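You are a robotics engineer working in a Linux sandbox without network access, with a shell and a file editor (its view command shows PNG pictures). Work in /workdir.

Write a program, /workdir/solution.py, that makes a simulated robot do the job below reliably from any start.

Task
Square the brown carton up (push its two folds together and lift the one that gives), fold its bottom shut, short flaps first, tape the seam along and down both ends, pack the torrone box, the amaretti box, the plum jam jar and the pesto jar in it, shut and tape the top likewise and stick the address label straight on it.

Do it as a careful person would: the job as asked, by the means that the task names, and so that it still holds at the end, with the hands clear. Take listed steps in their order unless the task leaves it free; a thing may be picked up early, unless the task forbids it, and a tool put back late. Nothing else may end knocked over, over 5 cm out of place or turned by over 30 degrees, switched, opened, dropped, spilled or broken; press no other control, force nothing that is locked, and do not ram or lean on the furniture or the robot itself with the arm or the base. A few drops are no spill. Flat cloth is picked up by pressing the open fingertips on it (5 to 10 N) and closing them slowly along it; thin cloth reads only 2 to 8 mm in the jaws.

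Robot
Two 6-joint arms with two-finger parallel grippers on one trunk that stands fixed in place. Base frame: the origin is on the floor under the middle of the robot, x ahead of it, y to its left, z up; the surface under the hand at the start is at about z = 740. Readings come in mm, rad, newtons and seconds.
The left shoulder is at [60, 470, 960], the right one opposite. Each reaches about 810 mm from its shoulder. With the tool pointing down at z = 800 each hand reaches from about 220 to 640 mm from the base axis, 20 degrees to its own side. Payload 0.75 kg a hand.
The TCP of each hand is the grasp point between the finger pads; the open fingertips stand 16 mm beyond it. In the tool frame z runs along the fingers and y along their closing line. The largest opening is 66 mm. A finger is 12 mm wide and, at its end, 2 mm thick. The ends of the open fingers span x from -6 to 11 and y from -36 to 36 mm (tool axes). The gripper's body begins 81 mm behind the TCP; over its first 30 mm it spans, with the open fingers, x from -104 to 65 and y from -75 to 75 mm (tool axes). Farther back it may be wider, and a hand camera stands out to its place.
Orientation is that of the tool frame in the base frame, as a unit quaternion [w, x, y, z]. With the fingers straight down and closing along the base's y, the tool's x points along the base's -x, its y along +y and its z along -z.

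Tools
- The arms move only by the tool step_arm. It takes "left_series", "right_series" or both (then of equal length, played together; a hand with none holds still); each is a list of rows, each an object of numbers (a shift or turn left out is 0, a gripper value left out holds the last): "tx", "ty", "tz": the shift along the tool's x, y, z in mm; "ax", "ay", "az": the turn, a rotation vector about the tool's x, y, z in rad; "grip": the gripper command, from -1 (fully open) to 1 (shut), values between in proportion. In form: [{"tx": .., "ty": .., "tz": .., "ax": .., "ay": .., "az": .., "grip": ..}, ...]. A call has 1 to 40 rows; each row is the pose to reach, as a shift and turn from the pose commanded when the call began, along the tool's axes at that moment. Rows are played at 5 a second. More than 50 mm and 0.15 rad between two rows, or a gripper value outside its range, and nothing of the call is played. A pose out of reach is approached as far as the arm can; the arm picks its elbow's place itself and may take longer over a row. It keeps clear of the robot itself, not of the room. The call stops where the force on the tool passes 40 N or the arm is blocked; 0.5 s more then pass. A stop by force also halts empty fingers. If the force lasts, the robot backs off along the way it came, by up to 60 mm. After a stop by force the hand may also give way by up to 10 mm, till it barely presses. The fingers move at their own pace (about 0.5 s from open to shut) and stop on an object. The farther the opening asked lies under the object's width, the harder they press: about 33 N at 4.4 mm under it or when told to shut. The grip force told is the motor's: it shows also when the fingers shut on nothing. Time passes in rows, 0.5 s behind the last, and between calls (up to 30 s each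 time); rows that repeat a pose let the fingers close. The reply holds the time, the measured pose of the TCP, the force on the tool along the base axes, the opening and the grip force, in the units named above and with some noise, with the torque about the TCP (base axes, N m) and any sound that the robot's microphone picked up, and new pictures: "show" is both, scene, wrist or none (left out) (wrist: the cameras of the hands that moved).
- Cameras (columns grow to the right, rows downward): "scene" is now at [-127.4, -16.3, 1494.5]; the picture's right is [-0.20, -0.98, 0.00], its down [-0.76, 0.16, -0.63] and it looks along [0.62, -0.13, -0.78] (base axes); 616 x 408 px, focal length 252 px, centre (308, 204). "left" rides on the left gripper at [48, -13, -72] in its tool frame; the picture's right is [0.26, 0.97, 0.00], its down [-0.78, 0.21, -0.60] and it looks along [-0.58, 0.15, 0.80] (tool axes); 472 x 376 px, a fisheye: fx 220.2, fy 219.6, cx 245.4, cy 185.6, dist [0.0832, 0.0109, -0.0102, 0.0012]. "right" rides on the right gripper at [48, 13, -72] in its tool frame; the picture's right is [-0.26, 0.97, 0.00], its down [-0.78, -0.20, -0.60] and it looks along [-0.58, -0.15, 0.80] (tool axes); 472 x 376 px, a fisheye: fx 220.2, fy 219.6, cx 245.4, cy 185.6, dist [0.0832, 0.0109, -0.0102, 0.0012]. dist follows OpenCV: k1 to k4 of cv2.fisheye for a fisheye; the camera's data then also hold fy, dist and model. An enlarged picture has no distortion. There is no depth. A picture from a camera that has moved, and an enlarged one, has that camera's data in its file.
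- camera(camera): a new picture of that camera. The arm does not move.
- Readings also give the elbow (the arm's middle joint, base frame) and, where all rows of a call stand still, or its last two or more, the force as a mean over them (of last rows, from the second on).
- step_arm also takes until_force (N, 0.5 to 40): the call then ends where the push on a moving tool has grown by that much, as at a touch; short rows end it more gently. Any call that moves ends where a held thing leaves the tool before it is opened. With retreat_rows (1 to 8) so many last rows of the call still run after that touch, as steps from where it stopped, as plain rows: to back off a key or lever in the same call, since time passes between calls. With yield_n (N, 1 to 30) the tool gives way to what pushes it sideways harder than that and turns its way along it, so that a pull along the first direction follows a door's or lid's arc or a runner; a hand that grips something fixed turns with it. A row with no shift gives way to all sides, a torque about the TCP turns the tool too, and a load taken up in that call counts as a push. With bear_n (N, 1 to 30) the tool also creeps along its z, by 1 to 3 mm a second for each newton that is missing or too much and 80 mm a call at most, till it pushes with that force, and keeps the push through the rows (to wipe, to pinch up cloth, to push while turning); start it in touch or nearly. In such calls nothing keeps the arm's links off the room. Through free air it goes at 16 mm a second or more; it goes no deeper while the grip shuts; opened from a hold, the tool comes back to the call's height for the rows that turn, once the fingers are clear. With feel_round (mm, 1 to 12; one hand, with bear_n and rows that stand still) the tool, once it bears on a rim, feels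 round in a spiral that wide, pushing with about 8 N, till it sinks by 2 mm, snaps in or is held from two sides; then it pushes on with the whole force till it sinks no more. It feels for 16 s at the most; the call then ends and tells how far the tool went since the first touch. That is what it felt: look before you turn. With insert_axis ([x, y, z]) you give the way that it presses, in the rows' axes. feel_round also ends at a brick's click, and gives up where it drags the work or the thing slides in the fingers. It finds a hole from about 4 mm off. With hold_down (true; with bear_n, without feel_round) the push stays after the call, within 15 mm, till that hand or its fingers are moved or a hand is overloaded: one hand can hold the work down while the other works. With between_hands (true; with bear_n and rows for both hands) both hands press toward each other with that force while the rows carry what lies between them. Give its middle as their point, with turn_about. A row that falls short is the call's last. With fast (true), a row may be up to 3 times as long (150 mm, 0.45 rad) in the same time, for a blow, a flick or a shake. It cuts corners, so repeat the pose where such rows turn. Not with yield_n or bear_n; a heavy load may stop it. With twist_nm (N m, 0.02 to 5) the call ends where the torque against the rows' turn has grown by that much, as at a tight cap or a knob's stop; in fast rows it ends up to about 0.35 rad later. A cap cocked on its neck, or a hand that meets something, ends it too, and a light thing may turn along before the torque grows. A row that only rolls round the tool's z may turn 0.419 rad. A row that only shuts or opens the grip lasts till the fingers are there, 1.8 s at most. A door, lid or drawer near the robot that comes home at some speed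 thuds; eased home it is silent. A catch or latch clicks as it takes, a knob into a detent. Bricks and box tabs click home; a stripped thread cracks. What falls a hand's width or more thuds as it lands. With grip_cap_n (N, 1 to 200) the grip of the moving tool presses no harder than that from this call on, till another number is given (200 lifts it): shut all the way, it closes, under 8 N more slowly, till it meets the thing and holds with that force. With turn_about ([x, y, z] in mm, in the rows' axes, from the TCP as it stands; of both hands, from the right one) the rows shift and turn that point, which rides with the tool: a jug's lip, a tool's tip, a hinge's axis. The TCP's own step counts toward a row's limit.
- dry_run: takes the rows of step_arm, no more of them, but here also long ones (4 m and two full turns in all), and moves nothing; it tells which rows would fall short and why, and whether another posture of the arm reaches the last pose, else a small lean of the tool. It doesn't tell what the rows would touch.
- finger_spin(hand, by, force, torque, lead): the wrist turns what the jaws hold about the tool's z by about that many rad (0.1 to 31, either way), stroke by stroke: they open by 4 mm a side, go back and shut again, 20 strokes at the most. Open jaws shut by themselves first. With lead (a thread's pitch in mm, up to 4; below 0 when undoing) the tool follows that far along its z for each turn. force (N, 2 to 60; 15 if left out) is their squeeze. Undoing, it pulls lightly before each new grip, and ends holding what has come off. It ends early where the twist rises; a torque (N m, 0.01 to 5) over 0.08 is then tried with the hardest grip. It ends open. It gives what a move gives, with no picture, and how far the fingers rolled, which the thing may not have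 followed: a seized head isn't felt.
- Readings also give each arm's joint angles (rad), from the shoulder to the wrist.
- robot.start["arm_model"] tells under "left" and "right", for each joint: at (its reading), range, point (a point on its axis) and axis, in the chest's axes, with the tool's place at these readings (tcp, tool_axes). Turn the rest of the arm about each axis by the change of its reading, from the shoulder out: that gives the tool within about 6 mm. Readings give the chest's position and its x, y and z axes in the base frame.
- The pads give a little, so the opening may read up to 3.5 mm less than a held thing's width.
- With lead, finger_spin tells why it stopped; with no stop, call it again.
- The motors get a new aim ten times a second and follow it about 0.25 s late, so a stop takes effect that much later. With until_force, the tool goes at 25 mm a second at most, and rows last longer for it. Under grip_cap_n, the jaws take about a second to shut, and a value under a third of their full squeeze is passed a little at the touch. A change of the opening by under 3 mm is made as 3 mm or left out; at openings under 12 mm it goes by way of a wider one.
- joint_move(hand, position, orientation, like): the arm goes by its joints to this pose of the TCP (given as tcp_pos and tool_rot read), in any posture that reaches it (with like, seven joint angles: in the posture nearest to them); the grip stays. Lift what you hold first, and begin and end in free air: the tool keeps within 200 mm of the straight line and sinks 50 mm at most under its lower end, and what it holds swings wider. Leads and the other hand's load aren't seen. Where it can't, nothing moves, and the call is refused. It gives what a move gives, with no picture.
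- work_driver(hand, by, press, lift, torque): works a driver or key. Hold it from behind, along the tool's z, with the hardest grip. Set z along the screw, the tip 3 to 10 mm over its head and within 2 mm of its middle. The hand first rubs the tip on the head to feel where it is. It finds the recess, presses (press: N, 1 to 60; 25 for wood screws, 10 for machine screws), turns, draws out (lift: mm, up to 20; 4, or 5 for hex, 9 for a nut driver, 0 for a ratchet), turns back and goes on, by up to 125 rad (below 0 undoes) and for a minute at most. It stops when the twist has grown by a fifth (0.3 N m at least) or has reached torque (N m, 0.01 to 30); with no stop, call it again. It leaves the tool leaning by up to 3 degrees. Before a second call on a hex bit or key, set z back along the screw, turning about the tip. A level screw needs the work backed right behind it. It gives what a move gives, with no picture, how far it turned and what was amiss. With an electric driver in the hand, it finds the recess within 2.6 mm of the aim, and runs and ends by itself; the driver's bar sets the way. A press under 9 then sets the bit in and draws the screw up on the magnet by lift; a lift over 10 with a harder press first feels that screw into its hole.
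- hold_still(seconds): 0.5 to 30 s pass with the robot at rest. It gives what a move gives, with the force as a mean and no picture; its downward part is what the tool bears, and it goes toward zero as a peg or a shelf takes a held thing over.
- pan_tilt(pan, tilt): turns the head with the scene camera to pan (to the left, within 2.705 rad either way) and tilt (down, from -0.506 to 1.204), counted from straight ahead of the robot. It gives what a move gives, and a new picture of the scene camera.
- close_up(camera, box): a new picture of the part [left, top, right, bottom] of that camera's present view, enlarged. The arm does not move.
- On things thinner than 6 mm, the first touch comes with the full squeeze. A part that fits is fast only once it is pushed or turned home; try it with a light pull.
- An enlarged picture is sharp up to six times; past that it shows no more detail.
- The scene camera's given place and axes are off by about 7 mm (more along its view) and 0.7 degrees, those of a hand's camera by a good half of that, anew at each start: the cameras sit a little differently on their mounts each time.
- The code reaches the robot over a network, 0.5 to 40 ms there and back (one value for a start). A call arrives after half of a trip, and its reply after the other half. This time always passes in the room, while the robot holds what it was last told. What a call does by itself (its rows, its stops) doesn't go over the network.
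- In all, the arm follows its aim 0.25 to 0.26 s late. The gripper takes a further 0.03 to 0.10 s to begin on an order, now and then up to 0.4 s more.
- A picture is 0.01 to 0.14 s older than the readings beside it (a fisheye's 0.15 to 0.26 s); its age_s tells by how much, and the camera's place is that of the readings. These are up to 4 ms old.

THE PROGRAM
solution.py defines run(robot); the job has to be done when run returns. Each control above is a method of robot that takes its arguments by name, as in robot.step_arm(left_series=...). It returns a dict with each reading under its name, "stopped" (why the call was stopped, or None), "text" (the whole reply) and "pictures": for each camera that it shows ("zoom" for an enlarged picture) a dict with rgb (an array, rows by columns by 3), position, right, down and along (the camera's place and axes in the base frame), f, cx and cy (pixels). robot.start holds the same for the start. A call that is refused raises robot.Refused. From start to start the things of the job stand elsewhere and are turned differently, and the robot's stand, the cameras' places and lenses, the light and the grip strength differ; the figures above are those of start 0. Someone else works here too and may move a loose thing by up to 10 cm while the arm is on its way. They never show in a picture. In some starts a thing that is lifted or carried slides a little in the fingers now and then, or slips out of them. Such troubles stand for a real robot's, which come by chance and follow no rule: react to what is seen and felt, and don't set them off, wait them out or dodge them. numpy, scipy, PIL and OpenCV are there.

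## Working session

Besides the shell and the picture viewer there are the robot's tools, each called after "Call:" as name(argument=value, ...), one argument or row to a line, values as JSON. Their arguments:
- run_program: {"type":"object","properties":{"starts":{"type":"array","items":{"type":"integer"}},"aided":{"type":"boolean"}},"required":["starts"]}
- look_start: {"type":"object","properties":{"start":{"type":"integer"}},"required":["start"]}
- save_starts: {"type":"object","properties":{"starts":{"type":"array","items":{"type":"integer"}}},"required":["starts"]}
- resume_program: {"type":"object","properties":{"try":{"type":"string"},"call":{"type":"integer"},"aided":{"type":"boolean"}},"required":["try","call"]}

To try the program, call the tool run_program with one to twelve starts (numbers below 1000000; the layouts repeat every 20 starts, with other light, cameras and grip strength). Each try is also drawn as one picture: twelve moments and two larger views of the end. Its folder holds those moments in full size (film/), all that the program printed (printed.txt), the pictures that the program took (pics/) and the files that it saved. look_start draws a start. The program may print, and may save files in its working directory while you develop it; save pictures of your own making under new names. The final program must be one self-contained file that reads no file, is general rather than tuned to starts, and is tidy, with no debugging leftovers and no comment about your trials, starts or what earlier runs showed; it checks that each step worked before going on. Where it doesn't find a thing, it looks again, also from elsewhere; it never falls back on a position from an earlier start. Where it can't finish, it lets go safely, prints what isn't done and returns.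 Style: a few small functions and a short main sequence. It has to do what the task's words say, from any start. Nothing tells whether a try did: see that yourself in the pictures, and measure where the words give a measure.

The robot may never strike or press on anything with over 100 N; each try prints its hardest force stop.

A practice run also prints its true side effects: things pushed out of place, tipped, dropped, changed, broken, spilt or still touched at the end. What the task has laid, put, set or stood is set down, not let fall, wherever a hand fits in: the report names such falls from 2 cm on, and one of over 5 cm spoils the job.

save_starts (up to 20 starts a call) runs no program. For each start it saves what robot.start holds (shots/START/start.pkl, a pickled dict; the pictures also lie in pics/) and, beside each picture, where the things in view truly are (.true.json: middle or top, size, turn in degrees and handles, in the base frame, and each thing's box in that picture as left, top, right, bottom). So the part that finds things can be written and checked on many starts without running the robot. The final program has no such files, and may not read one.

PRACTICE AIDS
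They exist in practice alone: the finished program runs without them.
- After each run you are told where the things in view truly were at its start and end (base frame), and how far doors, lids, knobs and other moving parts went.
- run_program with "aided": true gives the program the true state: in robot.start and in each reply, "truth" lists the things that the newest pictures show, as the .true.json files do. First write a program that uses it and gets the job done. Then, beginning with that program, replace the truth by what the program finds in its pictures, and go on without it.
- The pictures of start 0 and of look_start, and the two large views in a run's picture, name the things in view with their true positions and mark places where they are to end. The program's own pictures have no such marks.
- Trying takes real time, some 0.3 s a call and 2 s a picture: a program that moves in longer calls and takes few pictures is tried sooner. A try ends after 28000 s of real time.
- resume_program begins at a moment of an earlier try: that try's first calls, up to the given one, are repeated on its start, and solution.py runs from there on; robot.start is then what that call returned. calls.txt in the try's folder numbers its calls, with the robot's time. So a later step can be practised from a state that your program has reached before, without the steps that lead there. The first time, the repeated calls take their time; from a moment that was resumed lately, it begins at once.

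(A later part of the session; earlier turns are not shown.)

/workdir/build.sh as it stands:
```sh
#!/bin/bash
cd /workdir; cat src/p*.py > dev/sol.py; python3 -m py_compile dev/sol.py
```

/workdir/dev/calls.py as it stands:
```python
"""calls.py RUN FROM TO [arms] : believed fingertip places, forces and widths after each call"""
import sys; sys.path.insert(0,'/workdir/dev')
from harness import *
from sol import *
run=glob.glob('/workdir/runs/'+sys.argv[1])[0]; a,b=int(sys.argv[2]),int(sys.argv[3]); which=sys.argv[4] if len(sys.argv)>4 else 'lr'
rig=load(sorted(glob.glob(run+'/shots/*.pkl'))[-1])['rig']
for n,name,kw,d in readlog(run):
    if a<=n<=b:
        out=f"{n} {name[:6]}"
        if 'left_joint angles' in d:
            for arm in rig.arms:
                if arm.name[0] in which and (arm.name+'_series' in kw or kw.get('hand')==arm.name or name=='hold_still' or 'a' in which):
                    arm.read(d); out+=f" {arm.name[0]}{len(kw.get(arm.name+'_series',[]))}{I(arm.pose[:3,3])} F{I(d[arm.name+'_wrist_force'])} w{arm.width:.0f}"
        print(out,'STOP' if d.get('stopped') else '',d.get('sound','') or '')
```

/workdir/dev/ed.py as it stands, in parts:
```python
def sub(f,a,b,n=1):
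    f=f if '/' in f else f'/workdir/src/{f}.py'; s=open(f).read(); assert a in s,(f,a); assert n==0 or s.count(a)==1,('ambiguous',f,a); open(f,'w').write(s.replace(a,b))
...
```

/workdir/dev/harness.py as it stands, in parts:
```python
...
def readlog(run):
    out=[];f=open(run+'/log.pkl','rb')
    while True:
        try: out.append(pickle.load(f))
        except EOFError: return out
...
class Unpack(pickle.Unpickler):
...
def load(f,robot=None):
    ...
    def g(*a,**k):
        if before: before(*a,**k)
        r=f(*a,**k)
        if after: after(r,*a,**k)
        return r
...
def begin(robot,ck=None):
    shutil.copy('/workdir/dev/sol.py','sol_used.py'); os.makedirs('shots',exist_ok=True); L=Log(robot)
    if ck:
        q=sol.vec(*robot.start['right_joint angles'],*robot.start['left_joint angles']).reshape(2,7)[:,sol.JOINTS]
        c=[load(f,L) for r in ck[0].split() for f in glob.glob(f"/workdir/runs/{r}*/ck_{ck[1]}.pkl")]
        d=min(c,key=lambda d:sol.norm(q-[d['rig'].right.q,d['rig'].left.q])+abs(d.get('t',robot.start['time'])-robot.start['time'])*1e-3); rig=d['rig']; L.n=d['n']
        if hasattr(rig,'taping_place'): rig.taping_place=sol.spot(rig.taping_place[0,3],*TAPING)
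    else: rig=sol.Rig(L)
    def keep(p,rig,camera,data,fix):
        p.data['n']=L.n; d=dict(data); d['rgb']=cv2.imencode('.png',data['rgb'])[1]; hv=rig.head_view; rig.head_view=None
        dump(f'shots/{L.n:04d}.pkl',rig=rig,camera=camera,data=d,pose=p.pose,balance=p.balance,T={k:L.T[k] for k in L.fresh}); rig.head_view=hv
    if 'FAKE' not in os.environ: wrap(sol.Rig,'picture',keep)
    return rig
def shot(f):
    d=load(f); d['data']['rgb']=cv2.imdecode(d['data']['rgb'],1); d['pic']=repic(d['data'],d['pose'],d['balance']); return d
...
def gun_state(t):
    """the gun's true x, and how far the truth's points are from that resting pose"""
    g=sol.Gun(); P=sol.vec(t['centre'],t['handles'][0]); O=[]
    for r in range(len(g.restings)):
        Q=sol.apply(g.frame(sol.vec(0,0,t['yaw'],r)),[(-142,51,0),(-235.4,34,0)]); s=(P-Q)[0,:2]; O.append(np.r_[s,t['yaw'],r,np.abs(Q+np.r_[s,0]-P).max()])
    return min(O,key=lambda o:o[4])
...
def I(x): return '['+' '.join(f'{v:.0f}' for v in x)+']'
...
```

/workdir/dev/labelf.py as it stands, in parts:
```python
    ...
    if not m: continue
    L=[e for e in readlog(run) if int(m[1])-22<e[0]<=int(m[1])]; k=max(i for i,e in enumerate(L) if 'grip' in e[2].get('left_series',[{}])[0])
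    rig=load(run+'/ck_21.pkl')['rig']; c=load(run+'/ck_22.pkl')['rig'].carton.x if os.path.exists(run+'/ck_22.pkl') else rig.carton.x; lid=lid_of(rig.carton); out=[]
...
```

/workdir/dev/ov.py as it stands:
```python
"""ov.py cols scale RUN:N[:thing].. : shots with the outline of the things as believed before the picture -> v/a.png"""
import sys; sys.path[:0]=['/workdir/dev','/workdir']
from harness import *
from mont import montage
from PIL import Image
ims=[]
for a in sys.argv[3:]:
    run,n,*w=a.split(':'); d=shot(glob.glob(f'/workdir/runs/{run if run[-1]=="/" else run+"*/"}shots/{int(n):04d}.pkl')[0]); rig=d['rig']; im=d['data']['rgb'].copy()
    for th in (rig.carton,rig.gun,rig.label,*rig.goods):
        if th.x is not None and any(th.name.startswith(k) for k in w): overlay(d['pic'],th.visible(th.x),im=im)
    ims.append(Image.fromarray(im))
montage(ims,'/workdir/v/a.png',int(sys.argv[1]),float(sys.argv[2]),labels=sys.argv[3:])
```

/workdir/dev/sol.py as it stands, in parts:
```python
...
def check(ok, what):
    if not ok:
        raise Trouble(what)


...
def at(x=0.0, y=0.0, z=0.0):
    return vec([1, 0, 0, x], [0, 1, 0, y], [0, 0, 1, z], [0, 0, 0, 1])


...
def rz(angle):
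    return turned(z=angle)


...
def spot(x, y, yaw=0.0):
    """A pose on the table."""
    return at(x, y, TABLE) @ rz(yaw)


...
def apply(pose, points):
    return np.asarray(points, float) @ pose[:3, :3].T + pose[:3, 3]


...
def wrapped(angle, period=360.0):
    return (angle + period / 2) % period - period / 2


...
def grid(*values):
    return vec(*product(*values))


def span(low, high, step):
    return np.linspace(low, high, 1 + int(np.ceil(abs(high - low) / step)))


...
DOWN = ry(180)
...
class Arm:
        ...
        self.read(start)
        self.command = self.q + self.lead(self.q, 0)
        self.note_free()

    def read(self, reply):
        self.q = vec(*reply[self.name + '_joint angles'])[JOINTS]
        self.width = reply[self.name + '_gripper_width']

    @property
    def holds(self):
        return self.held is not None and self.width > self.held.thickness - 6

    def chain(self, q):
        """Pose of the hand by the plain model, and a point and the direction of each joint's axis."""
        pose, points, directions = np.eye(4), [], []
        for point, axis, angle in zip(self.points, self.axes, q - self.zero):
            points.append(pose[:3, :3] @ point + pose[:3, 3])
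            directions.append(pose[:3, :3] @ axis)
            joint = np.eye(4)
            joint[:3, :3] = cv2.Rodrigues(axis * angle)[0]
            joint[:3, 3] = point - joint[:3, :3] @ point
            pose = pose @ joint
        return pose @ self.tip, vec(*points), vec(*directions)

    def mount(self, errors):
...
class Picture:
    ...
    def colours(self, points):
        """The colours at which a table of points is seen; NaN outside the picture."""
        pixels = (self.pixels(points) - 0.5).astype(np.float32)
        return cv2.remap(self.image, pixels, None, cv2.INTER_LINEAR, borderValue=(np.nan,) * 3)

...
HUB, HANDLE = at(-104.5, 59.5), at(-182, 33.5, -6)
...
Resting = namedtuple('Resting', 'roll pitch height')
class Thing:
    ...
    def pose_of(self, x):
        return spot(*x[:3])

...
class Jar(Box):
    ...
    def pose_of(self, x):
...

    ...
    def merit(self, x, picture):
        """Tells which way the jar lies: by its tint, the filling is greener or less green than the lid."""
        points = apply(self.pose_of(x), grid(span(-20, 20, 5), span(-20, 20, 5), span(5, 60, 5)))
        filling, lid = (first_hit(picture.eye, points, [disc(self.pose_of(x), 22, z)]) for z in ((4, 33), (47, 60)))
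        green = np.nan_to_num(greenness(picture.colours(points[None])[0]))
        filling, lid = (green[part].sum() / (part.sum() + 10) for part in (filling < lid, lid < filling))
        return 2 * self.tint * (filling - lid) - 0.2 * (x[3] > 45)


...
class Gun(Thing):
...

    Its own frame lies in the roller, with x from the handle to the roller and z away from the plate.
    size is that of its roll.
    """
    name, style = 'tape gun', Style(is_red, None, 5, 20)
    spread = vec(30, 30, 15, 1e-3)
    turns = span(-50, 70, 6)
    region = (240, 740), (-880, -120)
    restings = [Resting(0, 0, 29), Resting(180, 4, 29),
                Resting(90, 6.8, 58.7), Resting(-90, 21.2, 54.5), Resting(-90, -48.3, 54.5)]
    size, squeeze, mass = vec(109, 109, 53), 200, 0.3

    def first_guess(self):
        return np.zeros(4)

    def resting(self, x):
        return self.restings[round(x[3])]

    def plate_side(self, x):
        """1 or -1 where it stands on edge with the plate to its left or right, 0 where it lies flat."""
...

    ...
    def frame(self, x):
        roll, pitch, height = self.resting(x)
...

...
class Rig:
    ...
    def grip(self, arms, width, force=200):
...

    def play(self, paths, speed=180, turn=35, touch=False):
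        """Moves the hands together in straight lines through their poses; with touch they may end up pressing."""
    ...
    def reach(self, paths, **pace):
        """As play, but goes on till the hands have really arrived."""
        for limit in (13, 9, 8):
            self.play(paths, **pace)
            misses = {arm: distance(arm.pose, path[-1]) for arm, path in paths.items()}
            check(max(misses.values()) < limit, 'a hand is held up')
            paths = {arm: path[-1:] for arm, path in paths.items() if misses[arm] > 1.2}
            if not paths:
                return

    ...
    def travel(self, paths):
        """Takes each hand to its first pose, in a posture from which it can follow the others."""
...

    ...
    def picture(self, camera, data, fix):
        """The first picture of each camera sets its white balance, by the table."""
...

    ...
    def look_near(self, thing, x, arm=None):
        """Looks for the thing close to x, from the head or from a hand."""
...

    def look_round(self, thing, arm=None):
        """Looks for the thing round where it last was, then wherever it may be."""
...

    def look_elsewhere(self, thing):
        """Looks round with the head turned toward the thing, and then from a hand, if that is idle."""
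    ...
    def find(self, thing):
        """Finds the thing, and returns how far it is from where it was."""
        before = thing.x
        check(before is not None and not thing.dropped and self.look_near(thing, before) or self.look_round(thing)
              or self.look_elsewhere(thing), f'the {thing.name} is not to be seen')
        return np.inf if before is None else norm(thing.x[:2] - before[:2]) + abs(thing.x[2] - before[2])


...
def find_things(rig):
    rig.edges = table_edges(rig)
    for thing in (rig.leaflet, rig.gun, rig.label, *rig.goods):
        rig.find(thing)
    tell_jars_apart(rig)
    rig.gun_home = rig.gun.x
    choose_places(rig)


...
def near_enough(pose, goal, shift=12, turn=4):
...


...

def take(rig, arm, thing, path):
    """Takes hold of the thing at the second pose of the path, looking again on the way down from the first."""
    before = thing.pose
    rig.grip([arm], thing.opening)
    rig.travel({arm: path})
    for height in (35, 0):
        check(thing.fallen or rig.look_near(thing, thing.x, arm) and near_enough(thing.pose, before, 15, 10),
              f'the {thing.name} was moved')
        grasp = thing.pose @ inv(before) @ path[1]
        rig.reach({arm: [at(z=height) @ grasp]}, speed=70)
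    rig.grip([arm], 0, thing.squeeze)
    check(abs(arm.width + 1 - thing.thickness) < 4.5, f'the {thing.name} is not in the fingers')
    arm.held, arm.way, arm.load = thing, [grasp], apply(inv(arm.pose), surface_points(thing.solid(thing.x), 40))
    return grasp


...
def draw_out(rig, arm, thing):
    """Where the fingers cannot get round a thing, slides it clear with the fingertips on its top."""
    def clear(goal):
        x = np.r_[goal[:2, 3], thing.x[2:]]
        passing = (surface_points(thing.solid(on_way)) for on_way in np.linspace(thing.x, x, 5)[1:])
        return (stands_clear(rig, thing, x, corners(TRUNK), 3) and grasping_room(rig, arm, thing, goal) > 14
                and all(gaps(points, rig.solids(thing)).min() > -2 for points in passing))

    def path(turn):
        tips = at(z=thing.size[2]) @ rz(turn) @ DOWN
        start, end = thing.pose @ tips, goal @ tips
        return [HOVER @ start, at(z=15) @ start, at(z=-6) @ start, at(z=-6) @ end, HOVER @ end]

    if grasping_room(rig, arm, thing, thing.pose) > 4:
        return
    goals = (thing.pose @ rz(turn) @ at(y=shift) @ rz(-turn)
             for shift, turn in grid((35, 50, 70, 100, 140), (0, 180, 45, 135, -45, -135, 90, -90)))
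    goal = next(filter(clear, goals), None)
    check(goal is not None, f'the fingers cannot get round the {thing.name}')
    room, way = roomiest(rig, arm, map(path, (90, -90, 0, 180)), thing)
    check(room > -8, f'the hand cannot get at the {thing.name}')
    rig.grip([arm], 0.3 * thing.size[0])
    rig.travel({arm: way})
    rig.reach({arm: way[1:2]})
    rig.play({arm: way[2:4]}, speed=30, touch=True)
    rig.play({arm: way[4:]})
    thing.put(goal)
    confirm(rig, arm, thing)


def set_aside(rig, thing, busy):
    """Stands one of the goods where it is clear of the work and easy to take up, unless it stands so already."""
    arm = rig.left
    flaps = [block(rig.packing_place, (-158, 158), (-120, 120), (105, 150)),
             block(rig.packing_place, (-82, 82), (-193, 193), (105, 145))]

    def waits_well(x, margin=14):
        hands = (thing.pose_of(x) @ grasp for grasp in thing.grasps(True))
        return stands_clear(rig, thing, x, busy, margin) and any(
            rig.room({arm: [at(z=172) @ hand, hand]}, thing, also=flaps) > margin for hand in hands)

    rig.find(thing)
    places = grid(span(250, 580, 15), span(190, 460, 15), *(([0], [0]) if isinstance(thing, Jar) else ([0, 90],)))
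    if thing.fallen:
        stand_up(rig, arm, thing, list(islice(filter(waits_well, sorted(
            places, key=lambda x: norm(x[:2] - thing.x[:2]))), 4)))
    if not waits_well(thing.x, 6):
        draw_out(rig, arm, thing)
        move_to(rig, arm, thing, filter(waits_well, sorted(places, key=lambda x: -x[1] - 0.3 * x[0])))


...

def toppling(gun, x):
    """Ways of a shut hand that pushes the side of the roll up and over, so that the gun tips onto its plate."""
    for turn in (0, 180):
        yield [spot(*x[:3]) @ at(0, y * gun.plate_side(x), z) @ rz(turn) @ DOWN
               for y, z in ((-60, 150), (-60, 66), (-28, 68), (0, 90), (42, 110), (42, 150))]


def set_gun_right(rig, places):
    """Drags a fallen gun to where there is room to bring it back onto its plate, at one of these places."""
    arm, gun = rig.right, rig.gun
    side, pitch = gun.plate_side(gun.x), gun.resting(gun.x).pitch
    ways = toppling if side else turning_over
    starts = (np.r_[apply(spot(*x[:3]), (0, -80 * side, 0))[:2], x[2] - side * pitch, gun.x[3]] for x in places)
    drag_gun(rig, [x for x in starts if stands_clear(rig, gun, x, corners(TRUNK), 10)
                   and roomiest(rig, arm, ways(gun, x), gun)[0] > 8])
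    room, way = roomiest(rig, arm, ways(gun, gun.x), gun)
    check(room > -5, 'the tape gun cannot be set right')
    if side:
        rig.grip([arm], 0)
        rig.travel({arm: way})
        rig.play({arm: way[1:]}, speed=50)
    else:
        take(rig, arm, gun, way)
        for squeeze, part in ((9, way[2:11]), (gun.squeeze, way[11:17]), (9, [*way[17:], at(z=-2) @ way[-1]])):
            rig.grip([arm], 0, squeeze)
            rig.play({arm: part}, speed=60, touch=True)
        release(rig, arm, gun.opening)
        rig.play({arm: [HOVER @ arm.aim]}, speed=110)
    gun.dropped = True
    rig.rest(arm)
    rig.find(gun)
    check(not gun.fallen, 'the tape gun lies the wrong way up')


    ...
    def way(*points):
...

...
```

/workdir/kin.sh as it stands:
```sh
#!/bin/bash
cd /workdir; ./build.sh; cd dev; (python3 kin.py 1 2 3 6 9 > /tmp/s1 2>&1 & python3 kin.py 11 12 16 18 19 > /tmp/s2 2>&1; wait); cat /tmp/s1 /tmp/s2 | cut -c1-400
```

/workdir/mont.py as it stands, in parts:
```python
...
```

View /workdir/v/a.png

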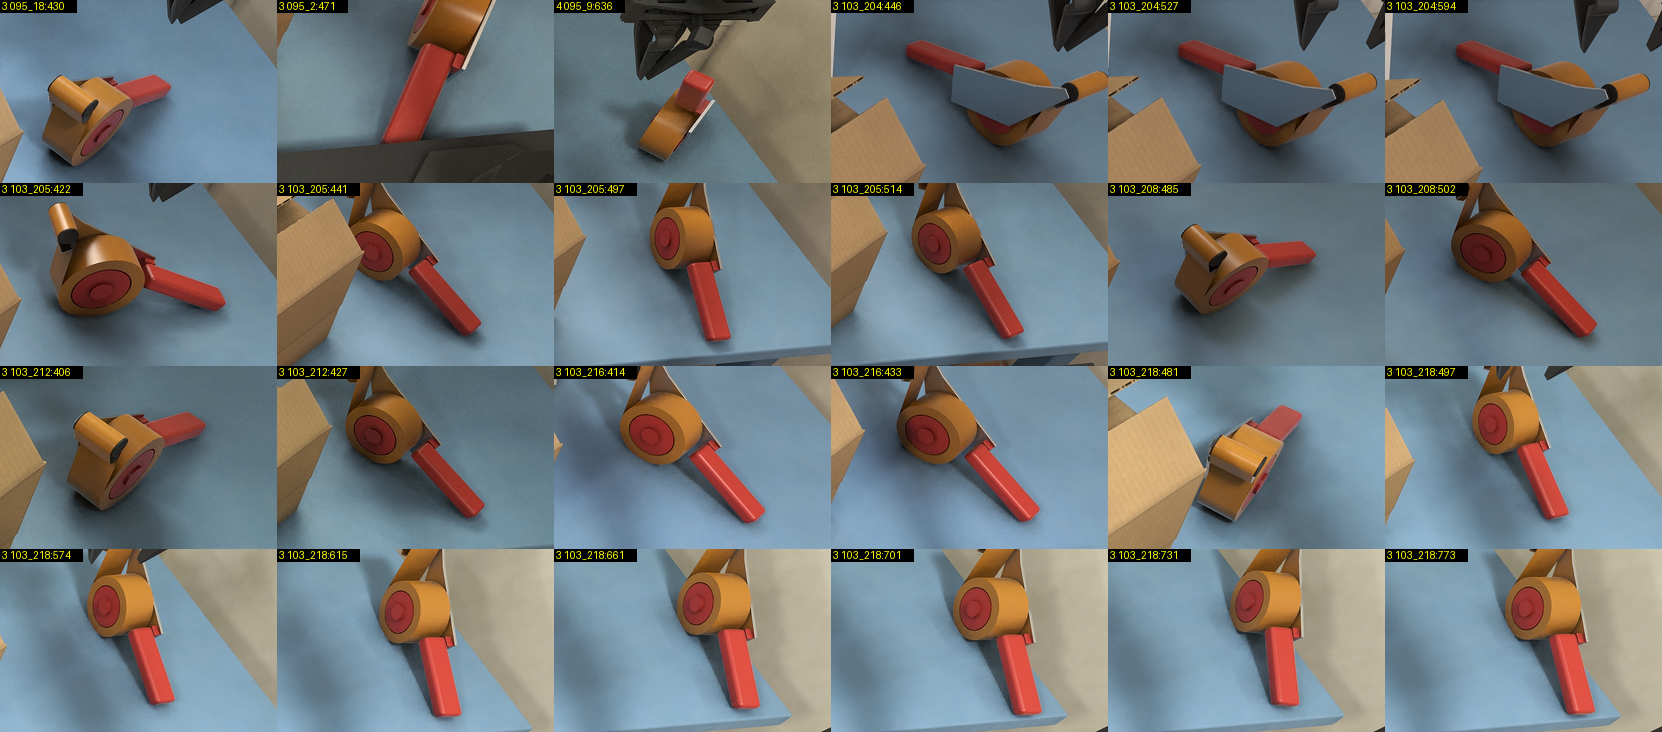

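```bash
cd /workdir/dev; cat ed.py; cat > guntest2.py <<'E'
from harness import *
from sol import *
from multiprocessing import Pool
D=[(f,s) for i,(f,s) in enumerate(pickle.load(open('guns.pkl','rb'))) if s[3]>0 or i%5==0]
def one(a):
    f,s=a; d=shot(f); rig=d['rig']; g=rig.gun; pic=d['pic']; s=gun_state(d['T']['red tape gun']); rig.zoom=lambda *a:pic
    g.x=s[:4]+(12,-9,0,0); g.dropped=True; x=g.x; ok=rig.look_near(g,x)
    e=g.x-s[:4]; e[2]=wrapped(e[2])
    return None if ok and abs(e[3])<.1 and norm(e[:3])<14 else f'{f[14:26]} {f[-8:-4]} {ok} {I(g.x)} true {I(s)}'
if __name__=='__main__':
    R=Pool(2).map(one,D); print(len(R)); [print(r) for r in R if r]
E
python3 - <<'E'
from ed import *
sub('p4',"""    restings = [Resting(0, 0, 29), Resting(180, 4, 29),
                Resting(90, 6.8, 58.7), Resting(-90, 21.2, 54.5), Resting(-90, -48.3, 54.5)]
""","""    restings = [Resting(0, 0, 29), Resting(180, 4, 29), Resting(-90, 21.2, 54.5), Resting(-90, -48.3, 54.5)]
""")
E
cd ..; ./build.sh; cd dev; time python3 guntest2.py 2>&1 | grep -v "Warn\|return"; grep -n "plate_side" ../src/*.py
```

```text
def sub(f,a,b,n=1):
    f=f if '/' in f else f'/workdir/src/{f}.py'; s=open(f).read(); assert a in s,(f,a); assert n==0 or s.count(a)==1,('ambiguous',f,a); open(f,'w').write(s.replace(a,b))
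def cut(f,a,b,new):
    """replaces from the start of a up to the start of b (None: the end)"""
    f=f if '/' in f else f'/workdir/src/{f}.py'; s=open(f).read(); i=s.index(a); j=len(s) if b is None else s.index(b,i+1); open(f,'w').write(s[:i]+new+s[j:])
64
095_start9/s 0636 True [536 -706 -49 3] true [530 -691 -49 3 1]
../src/p4.py:209:    def plate_side(self, x):
../src/p4.py:215:        return self.size[2] if self.plate_side(self.x) else 22
../src/p4.py:230:        frame, side = inv(self.pose) @ self.frame(self.x), self.plate_side(self.x)
../src/p8.py:186:    if not gun.plate_side(gun.x):
../src/p8.py:213:        yield [spot(*x[:3]) @ at(0, y * gun.plate_side(x), z) @ rz(turn) @ DOWN
../src/p8.py:220:    side, pitch = gun.plate_side(gun.x), gun.resting(gun.x).pitch
real	1m11.709s
user	2m21.428s
sys	0m0.228s
```

```bash
cd /workdir/dev; python3 - <<'E'
from ed import *
sub('p4','''    def plate_side(self, x):
        """1 or -1 where it stands on edge with the plate to its left or right, 0 where it lies flat."""
        return round(np.sin(np.radians(self.resting(x).roll)))

    @property
    def thickness(self):
        return self.size[2] if self.plate_side(self.x) else 22
''','''    @property
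    def on_edge(self):
        """Whether it stands on the rim of its roll, with the plate to its right."""
        return self.resting(self.x).roll == -90

    @property
    def thickness(self):
        return self.size[2] if self.on_edge else 22
''')
sub('p4','''        frame, side = inv(self.pose) @ self.frame(self.x), self.plate_side(self.x)
        points = [(0, 2 * side, 80)] if side else [apply(frame, (x, HANDLE[1, 3], 0)) + (0, 0, -6)
                                                   for x in ((-210, -240) if self.fallen else (-182, -225))]
''','''        frame = inv(self.pose) @ self.frame(self.x)
        points = [(0, -2, 80)] if self.on_edge else [apply(frame, (x, HANDLE[1, 3], 0)) + (0, 0, -6)
                                                     for x in ((-210, -240) if self.fallen else (-182, -225))]
''')
sub('p8','if not gun.plate_side(gun.x):','if not gun.on_edge:')
sub('p8','''def toppling(gun, x):''','''def toppling(_, x):''')
sub('p8','''        yield [spot(*x[:3]) @ at(0, y * gun.plate_side(x), z) @ rz(turn) @ DOWN
               for y, z in ((-60, 150), (-60, 66), (-28, 68), (0, 90), (42, 110), (42, 150))]
''','''        yield [spot(*x[:3]) @ at(0, y, z) @ rz(turn) @ DOWN
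               for y, z in ((60, 150), (60, 66), (28, 68), (0, 90), (-42, 110), (-42, 150))]
''')
sub('p8','''    side, pitch = gun.plate_side(gun.x), gun.resting(gun.x).pitch
    ways = toppling if side else turning_over
    starts = (np.r_[apply(spot(*x[:3]), (0, -80 * side, 0))[:2], x[2] - side * pitch, gun.x[3]] for x in places)
''','''    ways, aside, turn = (toppling, 80, gun.resting(gun.x).pitch) if gun.on_edge else (turning_over, 0, 0)
    starts = (np.r_[apply(spot(*x[:3]), (0, aside, 0))[:2], x[2] + turn, gun.x[3]] for x in places)
''')
sub('p8','''    if side:
        rig.grip([arm], 0)''','''    if gun.on_edge:
        rig.grip([arm], 0)''')
sub('p4','''        return 2 * self.tint * (filling - lid) - 0.2 * (x[3] > 45)
''','''        return 2 * self.tint * (filling - lid) - (0.15 if x[3] > 45 else 2 * self.mottling(x, picture))

    def mottling(self, x, picture):
        """How uneven the picture is where the top of the lid should be."""
        points = apply(self.pose_of(x), grid(span(-14, 14, 2), span(-14, 14, 2), [60]))
        shades = np.log(np.nan_to_num(picture.colours(points[None])[0]) + 6)
        return np.abs(shades - np.median(shades, 0)).mean()

    def shows_enough(self, x, picture, share):
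        return share >= self.enough and (x[3] > 45 or self.mottling(x, picture) < 0.14)
''')
sub('p5','''        before = thing.x
        check(before is not None and not thing.dropped and self.look_near(thing, before) or self.look_round(thing)
              or self.look_elsewhere(thing), f'the {thing.name} is not to be seen')
''','''        before = thing.x
        if not (before is not None and not thing.dropped and self.look_near(thing, before) or self.look_round(thing)):
            thing.dropped = before is not None
            check(self.look_elsewhere(thing), f'the {thing.name} is not to be seen')
''')
E
cd ..; ./build.sh; grep -n "dropped" src/*.py; cd dev; python3 calls.py 103_start213 940 950 l;  python3 calls.py 103_start213 960 965 l; python3 calls.py 103_start208 155 160 l; python3 calls.py 103_start208 272 275 l
```

```text
src/p4.py:18:    x, loose, dropped = None, (), False
src/p4.py:124:        if self.dropped:
src/p4.py:146:        if self.dropped or self.fallen:
src/p4.py:232:        return grid(span(-180, 174, 6), range(len(self.restings))) if self.dropped else grid(turns, [x[3]])
src/p5.py:228:            thing.x, thing.loose, thing.dropped = x, (), False
src/p5.py:274:        if not (before is not None and not thing.dropped and self.look_near(thing, before) or self.look_round(thing)):
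src/p5.py:275:            thing.dropped = before is not None
src/p8.py:237:    gun.dropped = True
src/p9.py:320:            arm.held.dropped = True
940 step_a l1[397 468 1025] F[-6 0 -3] w64  
941 joint_ l0[250 435 839] F[2 0 3] w64  
942 step_a l3[245 432 800] F[-3 -2 3] w64  
943 step_a l1[249 435 798] F[-3 -1 -1] w64  
944 step_a l1[250 435 799] F[-2 0 -4] w64  
945 step_a l3[248 433 767] F[-4 -1 3] w64  
946 step_a l1[249 434 765] F[-1 -1 4] w64  
947 step_a l1[250 435 764] F[-1 -1 4] w54  
948 step_a l1[250 435 765] F[0 2 -8] w54  
949 step_a l13[251 437 765] F[2 3 -8] w54  
950 step_a l13[251 437 765] F[2 2 -6] w54  
960 close_  
961 close_  
962 step_a l1[396 469 1027] F[-1 0 -4] w66  
963 joint_ l0[246 437 839] F[2 0 2] w66  
964 step_a l3[245 439 815] F[2 0 4] w66  
965 step_a l1[246 439 814] F[2 1 3] w66  
155 step_a l1[271 -5 756] F[-4 8 1] w45  
156 step_a l5[272 -4 833] F[-1 -0 -6] w44  
157 step_a l20[577 403 834] F[-11 2 -2] w44  
158 step_a l1[581 400 835] F[-11 2 -1] w44  
159 step_a l4[583 398 763] F[2 0 2] w44  
160 step_a l1[576 399 754] F[11 -2 -5] w44  
272 step_a l1[421 128 757] F[1 0 -5] w66  
273 step_a l1[423 126 758] F[0 -0 1] w54  
274 step_a l1[423 128 771] F[6 -3 -5] w54  
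275 step_a l13[359 296 773] F[4 -3 -5] w54  
```

```bash
cd /workdir; cat src/p2.py | sed -n 60,185p; cat dev/looktest.py
```

```text
            directions.append(pose[:3, :3] @ axis)
            joint = np.eye(4)
            joint[:3, :3] = cv2.Rodrigues(axis * angle)[0]
            joint[:3, 3] = point - joint[:3, :3] @ point
            pose = pose @ joint
        return pose @ self.tip, vec(*points), vec(*directions)

    def mount(self, errors):
        return at(*self.points[0] + errors[6:9]) @ turned(*errors[9:11]) @ at(*-self.points[0])

    def true_pose(self, q, errors):
        """errors: six joint offsets, shift and tilt of the arm's mount, shift and turn of its camera."""
        return self.mount(errors) @ self.chain(q + np.radians(errors[:6]))[0]

    def camera_fix(self, q, errors):
        """What takes the told place of the hand's camera to its true place."""
        lens = at(45, 0, -88)
        return self.true_pose(q, errors) @ lens @ at(*errors[11:14]) @ turned(*errors[14:]) @ inv(
            self.chain(q)[0] @ lens)

    @property
    def pose(self):
        return self.true_pose(self.q, self.errors)

    def joints_for(self, pose, q):
        """Joint angles near q that give this pose, whatever their limits; None where it is out of reach."""
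        goal, offsets = inv(self.mount(self.errors)) @ pose, np.radians(self.errors[:6])
        q = q + offsets
        for _ in range(40):
            now, points, directions = self.chain(q)
            shift, turn = difference(now, goal)
            miss = np.r_[shift, 200 * np.radians(turn)]
            if norm(miss) < 0.05:
                break
            slopes = np.c_[np.cross(directions, now[:3, 3] - points), 200 * directions]
            step = np.linalg.solve(slopes @ slopes.T + 25 * np.eye(6), slopes @ miss)
            q = q + step * min(1, 0.4 / np.abs(step).max())
        return q - offsets if norm(miss) < 1.5 else None

    def slack(self, q):
        return np.minimum(q - self.range[:, 0], self.range[:, 1] - q).min(-1)

    def follow(self, poses, q):
        """Joint angles along the poses from q on; None where the arm cannot follow."""
        track = []
        for pose in poses:
            q = self.joints_for(pose, q)
            if q is None or self.slack(q) < 0.02:
                return None
            track.append(q)
        return vec(*track)

    def postures(self, pose):
        """The joint angles that give this pose: with the wrist bent one way or the other."""
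        x, y, z = apply(pose, (0, 0, -216)) - self.points[1]
        for roll, bend in product((0, 1.5, -1.5), (1.2, -1.2)) if norm((x, y, z)) < 610 else ():
            q = self.joints_for(pose, vec(np.arctan2(y, x) * self.axes[0, 2], 0.2, 1.7, roll, bend, 0))
            if q is not None and self.slack(q * (1, 1, 1, 0, 0, 0)) > 0.02:
                flipped = q * (1, 1, 1, 1, -1, 1) + (0, 0, 0, np.pi, 0, np.pi)
                return [q for q in wrapped(vec(q, flipped), 2 * np.pi) if self.slack(q) > 0.02]
        return []

    def track(self, path):
        """Joint angles along the path, in the posture that follows it most easily; None where none does."""
        def effort(track):
            strain = 30 * max(0, 0.25 - self.slack(track).min()) + 20 * max(0, 0.3 - np.abs(track[:, 4]).min())
            return strain + np.abs(track[0] - self.q).sum() / 2

        poses = subdivide([[path[0], *path]], 40, 12)[0]
        tracks = [self.follow(poses, q) for q in self.postures(path[0])]
        return min((track for track in tracks if track is not None), key=effort, default=None)

    def lead(self, q, heading):
        """How far the command must lead the joints against gravity, and against friction when heading either way."""
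        pose, points, directions = self.chain(q)
        torque = np.zeros(6)
        for centre, count, mass in ((points[2], 2, 1.2), (points[4], 4, 1.0), (apply(pose, (-18, 0, -126)), 6, 0.8),
                                    (apply(pose, self.load.sum(0) / max(len(self.load), 1)), 6, self.mass)):
            torque[:count] -= mass * 9.81e-3 * np.cross(directions[:count], centre - points[:count])[:, 2]
        return SAG * torque + heading * (FRICTION + LOAD_FRICTION * np.abs(torque))

    def plan(self, poses):
        """The commands for the TCP that lead the hand through the poses, from its present command on."""
        q = self.q if self.aim is None else self.joints_for(self.aim, self.q)
        track = None if q is None else self.follow(poses, q)
        check(track is not None, f'the {self.name} arm cannot follow its path')
        heading, commands = self.heading, [self.command]
        for before, after in pairwise([q, *track]):
            heading = np.clip(heading + (after - before) / 0.002, -1, 1)
            commands.append(after + self.lead(after, heading))
        return Plan([self.tcp(command) for command in commands], poses[-1], commands[-1], heading)

    def beyond(self, pose):
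        """The pose, shifted by as much as the hand lags sideways behind its aim, as far as the arm reaches."""
        lag = np.zeros(2) if self.aim is None else np.clip((self.aim - self.pose)[:2, 3], -30, 30)
        aims = (at(*share * lag) @ pose for share in (1, 0.5))
        return next((aim for aim in aims if self.follow([aim], self.q) is not None), pose)

    def tcp(self, q):
        return self.chain(q)[0] @ inv(TIP)

    def note_free(self):
        """The hand touches nothing, so its command lies within the joints' friction of where it is."""
        low, high = self.lead(self.q, -1), self.lead(self.q, 1)
        lead = np.clip(self.command - self.q, low, high)
        self.command, self.heading, self.aim = self.q + lead, (2 * lead - low - high) / (high - low), None

    def body(self, q):
        """Points on the arm, and the thickness round each."""
        joints = self.chain(q)[1]
        links = np.r_[np.linspace(joints[1], joints[2], 8)[4:], np.linspace(joints[2], joints[4], 8)]
        hand = apply(self.true_pose(q, self.errors), np.r_[hand_points(round(self.width)), self.load])
        return np.r_[links, hand], np.r_[np.full(len(links), 34), np.zeros(len(hand))]

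    def parts(self):
        """The arm as it stands, in boxes."""
        _, joints, (_, across, *_) = self.chain(self.q)
        pose, w = self.pose, self.width / 2
        links = [block(axes(across, np.cross(unit(b - a), across), unit(b - a), a), (-32, 32), (-32, 32),
                       (-25, norm(b - a) + 25)) for a, b in (joints[[1, 2]], joints[[2, 4]])]
        fingers = [block(pose, x, side * vec(w, w + y), z) for side in (-1, 1) for x, y, z in (
            ((-13, 8), 12, (-22, 0)), ((-22, 15), 22, (-48, -22)), ((-30, 25), 28, (-88, -48)))]
        return [*links, *fingers, block(pose, (-21, 15), (-76, 76), (-116, -88)),
                block(pose, (-115, 27), (-24, 24), (-160, -111)), block(pose, (-35, 30), (-35, 35), (-240, -116))]


"""looktest.py RUN.. : repeats look_near on every picture of the goods; shares and how far the fit lies from the belief"""
import sys; sys.path.insert(0,'/workdir/dev')
from harness import *
from sol import *
S={}; R=[]; wrap(sol.Rig,'fitted',lambda r,*a,**k:R.append(r))
for run in sorted(sum([glob.glob('/workdir/runs/'+a+'*') for a in sys.argv[1:]],[])):
    for f in sorted(glob.glob(run+'/shots/*.pkl')):
        d=load(f); rig=d['rig']; kind='hand' if d['camera']=='left' else 'zoom'
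        if not hasattr(rig,'gun_home') or d['camera']=='right' or kind=='zoom' and d['data']['f']<700: continue
        pic=repic(d['data'],d['pose'],d['balance'])
        G=[g for g in rig.goods if g.x is not None and (norm(rig.left.pose[:2,3]-g.x[:2])<25 if kind=='hand' else norm(pic.pixels(np.r_[g.x[:2],760])-(308,204))<30)]
        if not G: continue
        g=G[0]; pic=shot(f)['pic']; rig.hand_view=rig.zoom=lambda *a:pic; x0=g.x.copy(); R.clear(); ok=rig.look_near(g,x0); x,s=max(R,key=lambda r:r[1]); e=np.abs(x-x0)[:3]
        if not ok or e.max()>9: print(run[-3:],f[-8:-4],kind,g.name[:4],'' if ok else 'MISS','%.2f'%s,I((x-x0)[:3]),end='; ')
        else: S.setdefault((g.name[:4],kind),[]).append(np.r_[e,100*s])
print()
for k,v in sorted(S.items()): v=np.array(v); print(k,len(v),np.median(v[:,:3],0),np.percentile(v[:,:3],95,0),'share',I(np.percentile(v[:,3],(0,5,20,50))))
```

```bash
cd /workdir/dev; python3 - <<'E'
from harness import *
L=readlog('/workdir/runs/103_start213')
for n,name,kw,d in L:
    if n in (949,964,999,1066):
        print(n,[{k:round(v,2) for k,v in r.items()} for r in kw['left_series'][::4]]); print(d['text'][:420].replace('\n',' | ')); print(d['left_joint angles'],d['left_tool_rot'],d['left_elbow'])
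E
grep -n "^TRUNK" -A3 ../src/*.py
```

```text
949 [{'tx': 1.2, 'ty': -0.1, 'tz': 0.37, 'ax': 0.0, 'ay': -0.13, 'az': -0.0}, {'tx': 6.23, 'ty': 0.4, 'tz': -2.53, 'ax': 0.03, 'ay': -0.61, 'az': -0.03}, {'tx': 10.05, 'ty': -2.27, 'tz': -3.34, 'ax': 0.05, 'ay': -1.1, 'az': -0.05}, {'tx': 14.41, 'ty': -3.92, 'tz': -2.93, 'ax': 0.08, 'ay': -1.59, 'az': -0.07}]
time: 1280.7 | left_tcp_pos: [247.1, 448.0, 776.4] | left_tool_rot: [-0.344, -0.616, 0.642, -0.301] | left_wrist_force: [2.1, 2.8, -7.5] | left_wrist_torque: [-0.13, -0.07, 0.01] | left_gripper_width: 53.5 | left_finger_force: 12.7 | left_joint angles: [-0.606, 0.525, 0.0, 2.471, 0.806, 1.045, 0.173] | left_elbow: [226.1, 585.1, 1190.1] | left hand out of reach, approached as far as the arm can: row 1 (row 1: the arm would meet the ro
[-0.606, 0.525, 0.0, 2.471, 0.806, 1.045, 0.173] [-0.344, -0.616, 0.642, -0.301] [226.1, 585.1, 1190.1]
964 [{'tx': 9.64, 'ty': -0.14, 'tz': 9.65, 'ax': 0.0, 'ay': -0.0, 'az': -0.0}]
time: 1298.2 | left_tcp_pos: [240.9, 445.3, 831.4] | left_tool_rot: [0.255, 0.651, 0.654, -0.287] | left_wrist_force: [2.4, 0.4, 3.9] | left_wrist_torque: [-0.1, 0.1, 0.01] | left_gripper_width: 66.0 | left_finger_force: 0.1 | left_joint angles: [-0.555, 0.15, 0.0, 2.587, 0.728, 1.061, -2.702] | left_elbow: [148.1, 524.9, 1248.1] | left hand out of reach, approached as far as the arm can: row 2 (row 2: the arm would meet the robot's b
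[-0.555, 0.15, 0.0, 2.587, 0.728, 1.061, -2.702] [0.255, 0.651, 0.654, -0.287] [148.1, 524.9, 1248.1]
999 [{'tx': 1.67, 'ty': -0.34, 'tz': -0.48, 'ax': 0.01, 'ay': -0.12, 'az': -0.01}, {'tx': 7.1, 'ty': -0.25, 'tz': -1.81, 'ax': 0.03, 'ay': -0.61, 'az': -0.04}, {'tx': 11.34, 'ty': -3.57, 'tz': -1.12, 'ax': 0.05, 'ay': -1.1, 'az': -0.07}, {'tx': 16.13, 'ty': -5.9, 'tz': 0.83, 'ax': 0.08, 'ay': -1.58, 'az': -0.09}]
time: 1337.7 | left_tcp_pos: [244.3, 451.3, 777.7] | left_tool_rot: [-0.352, -0.61, 0.642, -0.303] | left_wrist_force: [-0.8, -1.9, -3.2] | left_wrist_torque: [0.15, -0.03, 0.07] | left_gripper_width: 53.4 | left_finger_force: 15.8 | left_joint angles: [-0.625, 0.532, 0.0, 2.463, 0.78, 1.066, 0.175] | left_elbow: [225.0, 589.0, 1188.0] | left hand out of reach, approached as far as the arm can: row 1 (row 1: the arm would meet the rob
[-0.625, 0.532, 0.0, 2.463, 0.78, 1.066, 0.175] [-0.352, -0.61, 0.642, -0.303] [225.0, 589.0, 1188.0]
1066 [{'tx': -0.87, 'ty': 5.57, 'tz': 15.98, 'ax': -0.02, 'ay': -0.0, 'az': 0.0}]
time: 1414.5 | left_tcp_pos: [238.6, 397.2, 793.6] | left_tool_rot: [0.003, -0.641, 0.768, 0.006] | left_wrist_force: [0.9, -1.6, 2.7] | left_wrist_torque: [0.04, 0.08, 0.05] | left_gripper_width: 65.9 | left_finger_force: 0.1 | left_joint angles: [0.396, -0.007, 0.0, 2.674, -0.021, 0.48, 1.806] | left_elbow: [112.9, 448.0, 1260.1] | left hand out of reach, approached as far as the arm can: row 3 (row 3: the arm would meet the robot's
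[0.396, -0.007, 0.0, 2.674, -0.021, 0.48, 1.806] [0.003, -0.641, 0.768, 0.006] [112.9, 448.0, 1260.1]
../src/p2.py:11:TRUNK = [block(at(), (-300, 172), (-800, 800), (600, 838)), *(disc(at(60, y), 105, (838, 950)) for y in (-470, 470))]
../src/p2.py-12-Plan = namedtuple('Plan', 'tcps aim command heading')
../src/p2.py-13-
../src/p2.py-14-
```

```bash
cd /workdir/dev; python3 calls.py 103_start211 401 407 r; python3 - <<'E'
from harness import *
L=readlog('/workdir/runs/103_start211')
for n,name,kw,d in L:
    if n in (406,): print(d['text'][330:700].replace('\n',' | '))
E
ls ../runs/103_start211/shots | tail -n 16 | tr '\n' ' '; python3 ov.py 3 0.8 103_start211:401 103_start211:402 103_start211:413:tape:carton
```

```text
401 camera  
402 close_  
403 close_  
404 step_a r1[392 -480 1027] F[2 -1 0] w33  
405 joint_ r0[375 -366 868] F[2 -0 3] w33  
406 step_a r2[381 -361 822] F[-2 -2 28] w33  
407 step_a  
: [381.8, -352.2, 837.7] | right_tool_rot: [-0.035, 0.781, -0.624, -0.02] | right_wrist_force: [-1.9, -2.4, 27.5] | right_wrist_torque: [2.41, 1.1, 0.34] | right_gripper_width: 33.0 | right_finger_force: 0.1 | right_joint angles: [0.309, 0.195, 0.0, 2.131, 0.101, 0.782, -1.555] | right_elbow: [171.0, -433.9, 1243.0] | right joints allow a turn about the tool's z of: [4.538, -1.396] | c
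0355.pkl 0356.pkl 0364.pkl 0371.pkl 0372.pkl 0378.pkl 0381.pkl 0401.pkl 0402.pkl 0403.pkl 0413.pkl 0423.pkl 0433.pkl 0443.pkl 0453.pkl 0454.pkl 
```

```bash
cd /workdir/dev; python3 - <<'E'
from ed import *
sub('p5','for limit in (13, 9, 8):','for limit in (22, 13, 8):')
sub('p8','''def take(rig, arm, thing, path):''','''def check_unmoved(rig, arm, thing, before):
    check(thing.fallen or rig.look_near(thing, thing.x, arm) and near_enough(thing.pose, before, 15, 10),
          f'the {thing.name} was moved')


def take(rig, arm, thing, path):''')
sub('p8','''        check(thing.fallen or rig.look_near(thing, thing.x, arm) and near_enough(thing.pose, before, 15, 10),
              f'the {thing.name} was moved')
        grasp =''','''        check_unmoved(rig, arm, thing, before)
        grasp =''')
sub('p8','''    rig.travel({arm: way})
    rig.reach({arm: way[1:2]})
    rig.play({arm: way[2:4]}, speed=30, touch=True)''','''    rig.travel({arm: way})
    check_unmoved(rig, arm, thing, thing.pose)
    rig.reach({arm: way[1:2]})
    rig.play({arm: way[2:4]}, speed=30, touch=True)''')
sub('p8','''    rig.find(thing)
    places = grid(span(250, 580, 15)''','''    def remoteness(x):
        """Far back and to the left; but a jar, which can roll, well inside the table's edge."""
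        return x[1] + 0.3 * x[0] + 2 * isinstance(thing, Jar) * min(110, rig.edges[2] - x[1])

    rig.find(thing)
    places = grid(span(250, 580, 15)''')
sub('p8','''sorted(places, key=lambda x: -x[1] - 0.3 * x[0])))''','''sorted(places, key=remoteness, reverse=True)))''')
E
cd ..; ./build.sh; (time ./kin.sh) 2>&1 | tail -n 30 | cut -c1-200; cd dev; python3 jartest3.py 2>&1 | grep -v "Warn\|return" | head -30
```

```text
1 sim 1044s 479 calls cpu 28s [2 r:tape g=-0@1694 l:label=4@1710 l:torron=-1@1694 l:plum j=-0@1694 l:pesto =-0@1694] [21 l:bend=8@2221]
2 sim 1078s 498 calls cpu 36s [2 r:tape g=-5@1702 l:trunk=5@1693 l:label=7@1711 l:torron=-1@1694 l:amaret=-6@1787 l:plum j=-0@1694 l:pesto =-0@1694] [8 l:label=4@1558] [10 l:trunk=5@1612] [20 l:label=
3 sim 1068s 495 calls cpu 28s [2 r:tape g=-0@1694 l:torron=-1@1694 l:amaret=-6@1787 l:plum j=-0@1694 l:pesto =-0@1694] [10 l:trunk=5@1612]
6 sim 1065s 493 calls cpu 32s [2 r:tape g=-0@1694 l:torron=-1@1694 l:amaret=-1@1694 l:plum j=-0@1694 l:pesto =-0@1694] [10 l:trunk=5@1612]
9 sim 1066s 493 calls cpu 31s [2 r:tape g=-0@1694 l:torron=-1@1694 l:amaret=-6@1787 l:plum j=-0@1694 l:pesto =-0@1694] [10 l:trunk=5@1612]
11 sim 1073s 495 calls cpu 37s [2 r:tape g=-0@1694 l:trunk=8@1693 l:label=-1@1711 l:torron=-1@1694 l:amaret=-1@1694 l:plum j=-0@1694 l:pesto =-0@1694] [8 l:label=4@1558] [9 l:label=4@1321] [10 l:trunk
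12 sim 1055s 488 calls cpu 29s [2 r:tape g=-0@1694 l:bend=3@1702 l:label=3@1693 l:torron=-1@1694 l:amaret=-1@1694 l:plum j=-0@1694 l:pesto =-0@1694]
16 sim 1057s 489 calls cpu 28s [2 r:tape g=-0@1694 l:torron=-1@1694 l:amaret=-1@1694 l:plum j=-0@1694 l:pesto =-0@1694] [10 l:trunk=5@1612]
18 sim 1074s 496 calls cpu 33s [2 r:tape g=-0@1694 l:label=1@1787 l:torron=-1@1694 l:amaret=-6@1787 l:plum j=-0@1694 l:pesto =-0@1694]
19 sim 1066s 493 calls cpu 49s [2 r:tape g=-0@1694 l:label=-3@1693 l:torron=-1@1694 l:amaret=-6@1787 l:plum j=-0@1694 l:pesto =-0@1694] [3 l:label=4@1350] [8 l:label=4@1558] [9 l:label=4@1561] [10 l:t

real	2m56.699s
user	5m28.219s
sys	0m1.255s
0 176
  -1.19 088_start4/s 0114 plum 0.11+-0.78 s0.04 | 0.23+0.29 s0.12 |
  -1.08 093_start116 0153 plum 0.57+-1.08 s1.00 | 0.59+-0.02 s0.54 |
  -1.06 088_start0/s 0111 plum 0.10+-0.70 s0.09 | 0.20+0.26 s0.27 |
  -1.04 090_start5/s 0108 plum 0.05+-0.79 s0.08 | 0.20+0.10 s0.23 |
  -1.04 088_start5/s 0108 plum 0.05+-0.78 s0.08 | 0.19+0.12 s0.04 |
  -0.85 093_start114 0116 plum 0.16+-0.71 s0.04 | 0.30+0.00 s0.31 |
  -0.77 090_start8/s 0112 plum 0.04+-0.74 s0.64 | 0.19+-0.12 s0.09 |
  -0.72 103_start205 0110 pest 0.05+-0.64 s0.11 | 0.16+-0.04 s0.09 |
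90 56
  -0.47 103_start205 1015 pest 0.65+-0.11 s0.56 | 0.68+0.33 s0.85 |
  -0.47 103_start205 1016 pest 0.65+-0.11 s0.44 | 0.68+0.33 s0.85 |
  -0.54 103_start205 1091 pest 0.41+-0.15 s0.24 | 0.57+0.23 s0.90 |
  -0.55 103_start205 1092 pest 0.40+-0.16 s0.24 | 0.57+0.22 s0.90 |
  -0.72 103_start213 0920 plum 0.45+-0.40 s0.70 | 0.49+0.29 s0.83 |
  -0.73 103_start213 0919 plum 0.44+-0.39 s0.78 | 0.49+0.29 s0.83 |
  -0.77 086_start0/s 0247 plum 0.55+-0.36 s0.50 | 0.75+0.21 s0.62 |
  -0.78 103_start213 0960 plum 0.49+-0.46 s0.48 | 0.62+0.18 s0.46 |
180 2
  -0.42 103_start216 0749 plum 0.79+-0.33 s0.94 | 0.80+0.07 s0.58 |
  -0.43 103_start216 0748 plum 0.79+-0.34 s0.92 | 0.80+0.08 s0.58 |
```

```bash
cd /workdir/dev; time python3 looktest.py 099 098 2>&1 | grep -v "Warn\|return" | cut -c1-2500
```

```text
204 0147 zoom torr  0.93 [-1 40 0]; 204 0158 zoom torr  0.94 [-1 40 -0]; 204 0169 zoom torr  0.94 [-1 34 -0]; 204 0180 zoom torr  0.94 [-1 39 -0]; 204 0198 zoom torr  0.92 [-1 34 0]; 204 0209 zoom torr  0.94 [-1 34 -0]; 204 0220 zoom torr  0.93 [-1 34 -0]; 204 0231 zoom torr  0.94 [-2 39 -0]; 204 0242 zoom torr  0.93 [-1 34 -0]; 204 0260 zoom torr  0.93 [-2 40 -0]; 204 0294 hand plum MISS 1.00 [1 -0 -0]; 204 0315 hand pest MISS 0.96 [-1 -2 0]; 204 0320 hand pest MISS 1.00 [1 1 -0]; 212 0144 hand torr  0.83 [16 27 1]; 212 0158 hand torr  0.93 [10 4 14]; 212 0205 hand plum MISS 0.84 [-2 -2 -0]; 212 0210 hand plum MISS 0.92 [0 1 0]; 212 0231 hand pest MISS 1.00 [0 0 -0]; 213 0168 hand pest MISS 0.96 [0 -1 -0]; 213 0171 hand pest MISS 1.00 [0 0 0]; 213 0189 hand pest MISS 0.96 [0 -2 -0]; 213 0192 hand pest MISS 1.00 [-1 0 0]; 213 0210 hand plum MISS 0.86 [0 -1 0]; 213 0215 hand plum MISS 0.96 [0 0 0]; 213 0241 hand amar  1.00 [23 18 2]; 213 0681 hand pest MISS 0.40 [-75 -16 0];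 213 0689 zoom pest MISS 0.00 [-46 14 0]; 214 0143 hand torr  0.75 [-34 -23 -2]; 214 0171 hand torr  0.61 [-10 -5 4]; 214 0177 hand plum MISS 0.94 [-0 -1 0]; 214 0180 hand plum MISS 0.94 [0 1 -0]; 214 0204 hand pest MISS 1.00 [0 0 -0]; 214 0230 hand amar  1.00 [12 4 15]; 214 0568 zoom torr  0.92 [10 1 -1]; 215 0177 hand torr  1.00 [10 -1 0]; 215 0185 hand plum MISS 0.92 [-1 0 -0]; 215 0207 hand pest MISS 1.00 [-0 1 0]; 216 0173 hand plum MISS 0.04 [37 66 -0]; 216 0180 zoom plum MISS 0.58 [65 -10 -0]; 216 0184 hand plum  1.00 [35 -0 0]; 216 0195 hand plum MISS 0.98 [7 -1 -0]; 216 0198 hand plum MISS 0.94 [0 0 0]; 216 0212 hand plum MISS 1.00 [2 2 -0]; 216 0621 zoom plum  0.98 [-11 6 0]; 217 0191 hand pest MISS 1.00 [-0 0 0]; 217 0201 hand pest MISS 0.90 [-1 0 -0]; 217 0212 hand amar  0.99 [11 2 16]; 217 0592 hand amar MISS 0.11 [-30 -61 -15]; 217 0600 zoom amar  1.00 [46 -66 0]; 217 0665 hand pest MISS 0.92 [-3 -4 0]; 217 0670 hand pest MISS 1.00 [0 0 -0]; 218 0161 zoom torr  0.92 [-1 -17 3]; 218 0236 hand plum MISS 1.00 [-0 -0 -0]; 218 0261 hand amar MISS 0.23 [6 -60 -3]; 218 0268 zoom amar MISS 0.31 [6 -65 -3]; 218 0279 hand amar  1.00 [14 5 13]; 219 0163 hand plum MISS 0.98 [0 -3 -0]; 219 0168 hand plum MISS 0.98 [0 1 0]; 219 0189 hand pest MISS 0.94 [-0 -3 0]; 219 0192 hand pest MISS 0.94 [-0 0 -0]; 219 0215 hand amar  1.00 [16 2 22]; 220 0141 hand torr  0.50 [37 67 1]; 220 0148 zoom torr  0.46 [38 73 4]; 220 0176 hand pest MISS 0.98 [0 -5 0]; 220 0181 hand pest MISS 0.90 [-0 1 0]; 22
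('amar', 'hand') 119 [0.4 0.6 0.1] [4.1 4.6 0.5] share [74 86 99 100]
('amar', 'zoom') 52 [0.2 0.1 0.1] [4.7 5.2 0.4] share [94 99 100 100]
('pest', 'hand') 88 [0.8 0.8 0. ] [6.2 4.1 0. ] share [56 89 92 97]
('pest', 'zoom') 44 [0.1 0.2 0. ] [6.5 4.2 0. ] share [94 98 100 100]
('plum', 'hand') 67 [0.6 0.6 0. ] [2.9 5.6 0. ] share [70 79 88 94]
('plum', 'zoom') 43 [0.1 0.1 0. ] [3.  4.6 0. ] share [88 96 98 100]
('torr', 'hand') 128 [0.7 0.7 0.1] [5.5 5.2 2.3] share [57 71 83 95]
('torr', 'zoom') 48 [0.2 0.2 0.1] [4.6 6.2 2.8] share [61 72 84 97]
real	1m25.190s
user	1m17.768s
sys	0m3.116s
```

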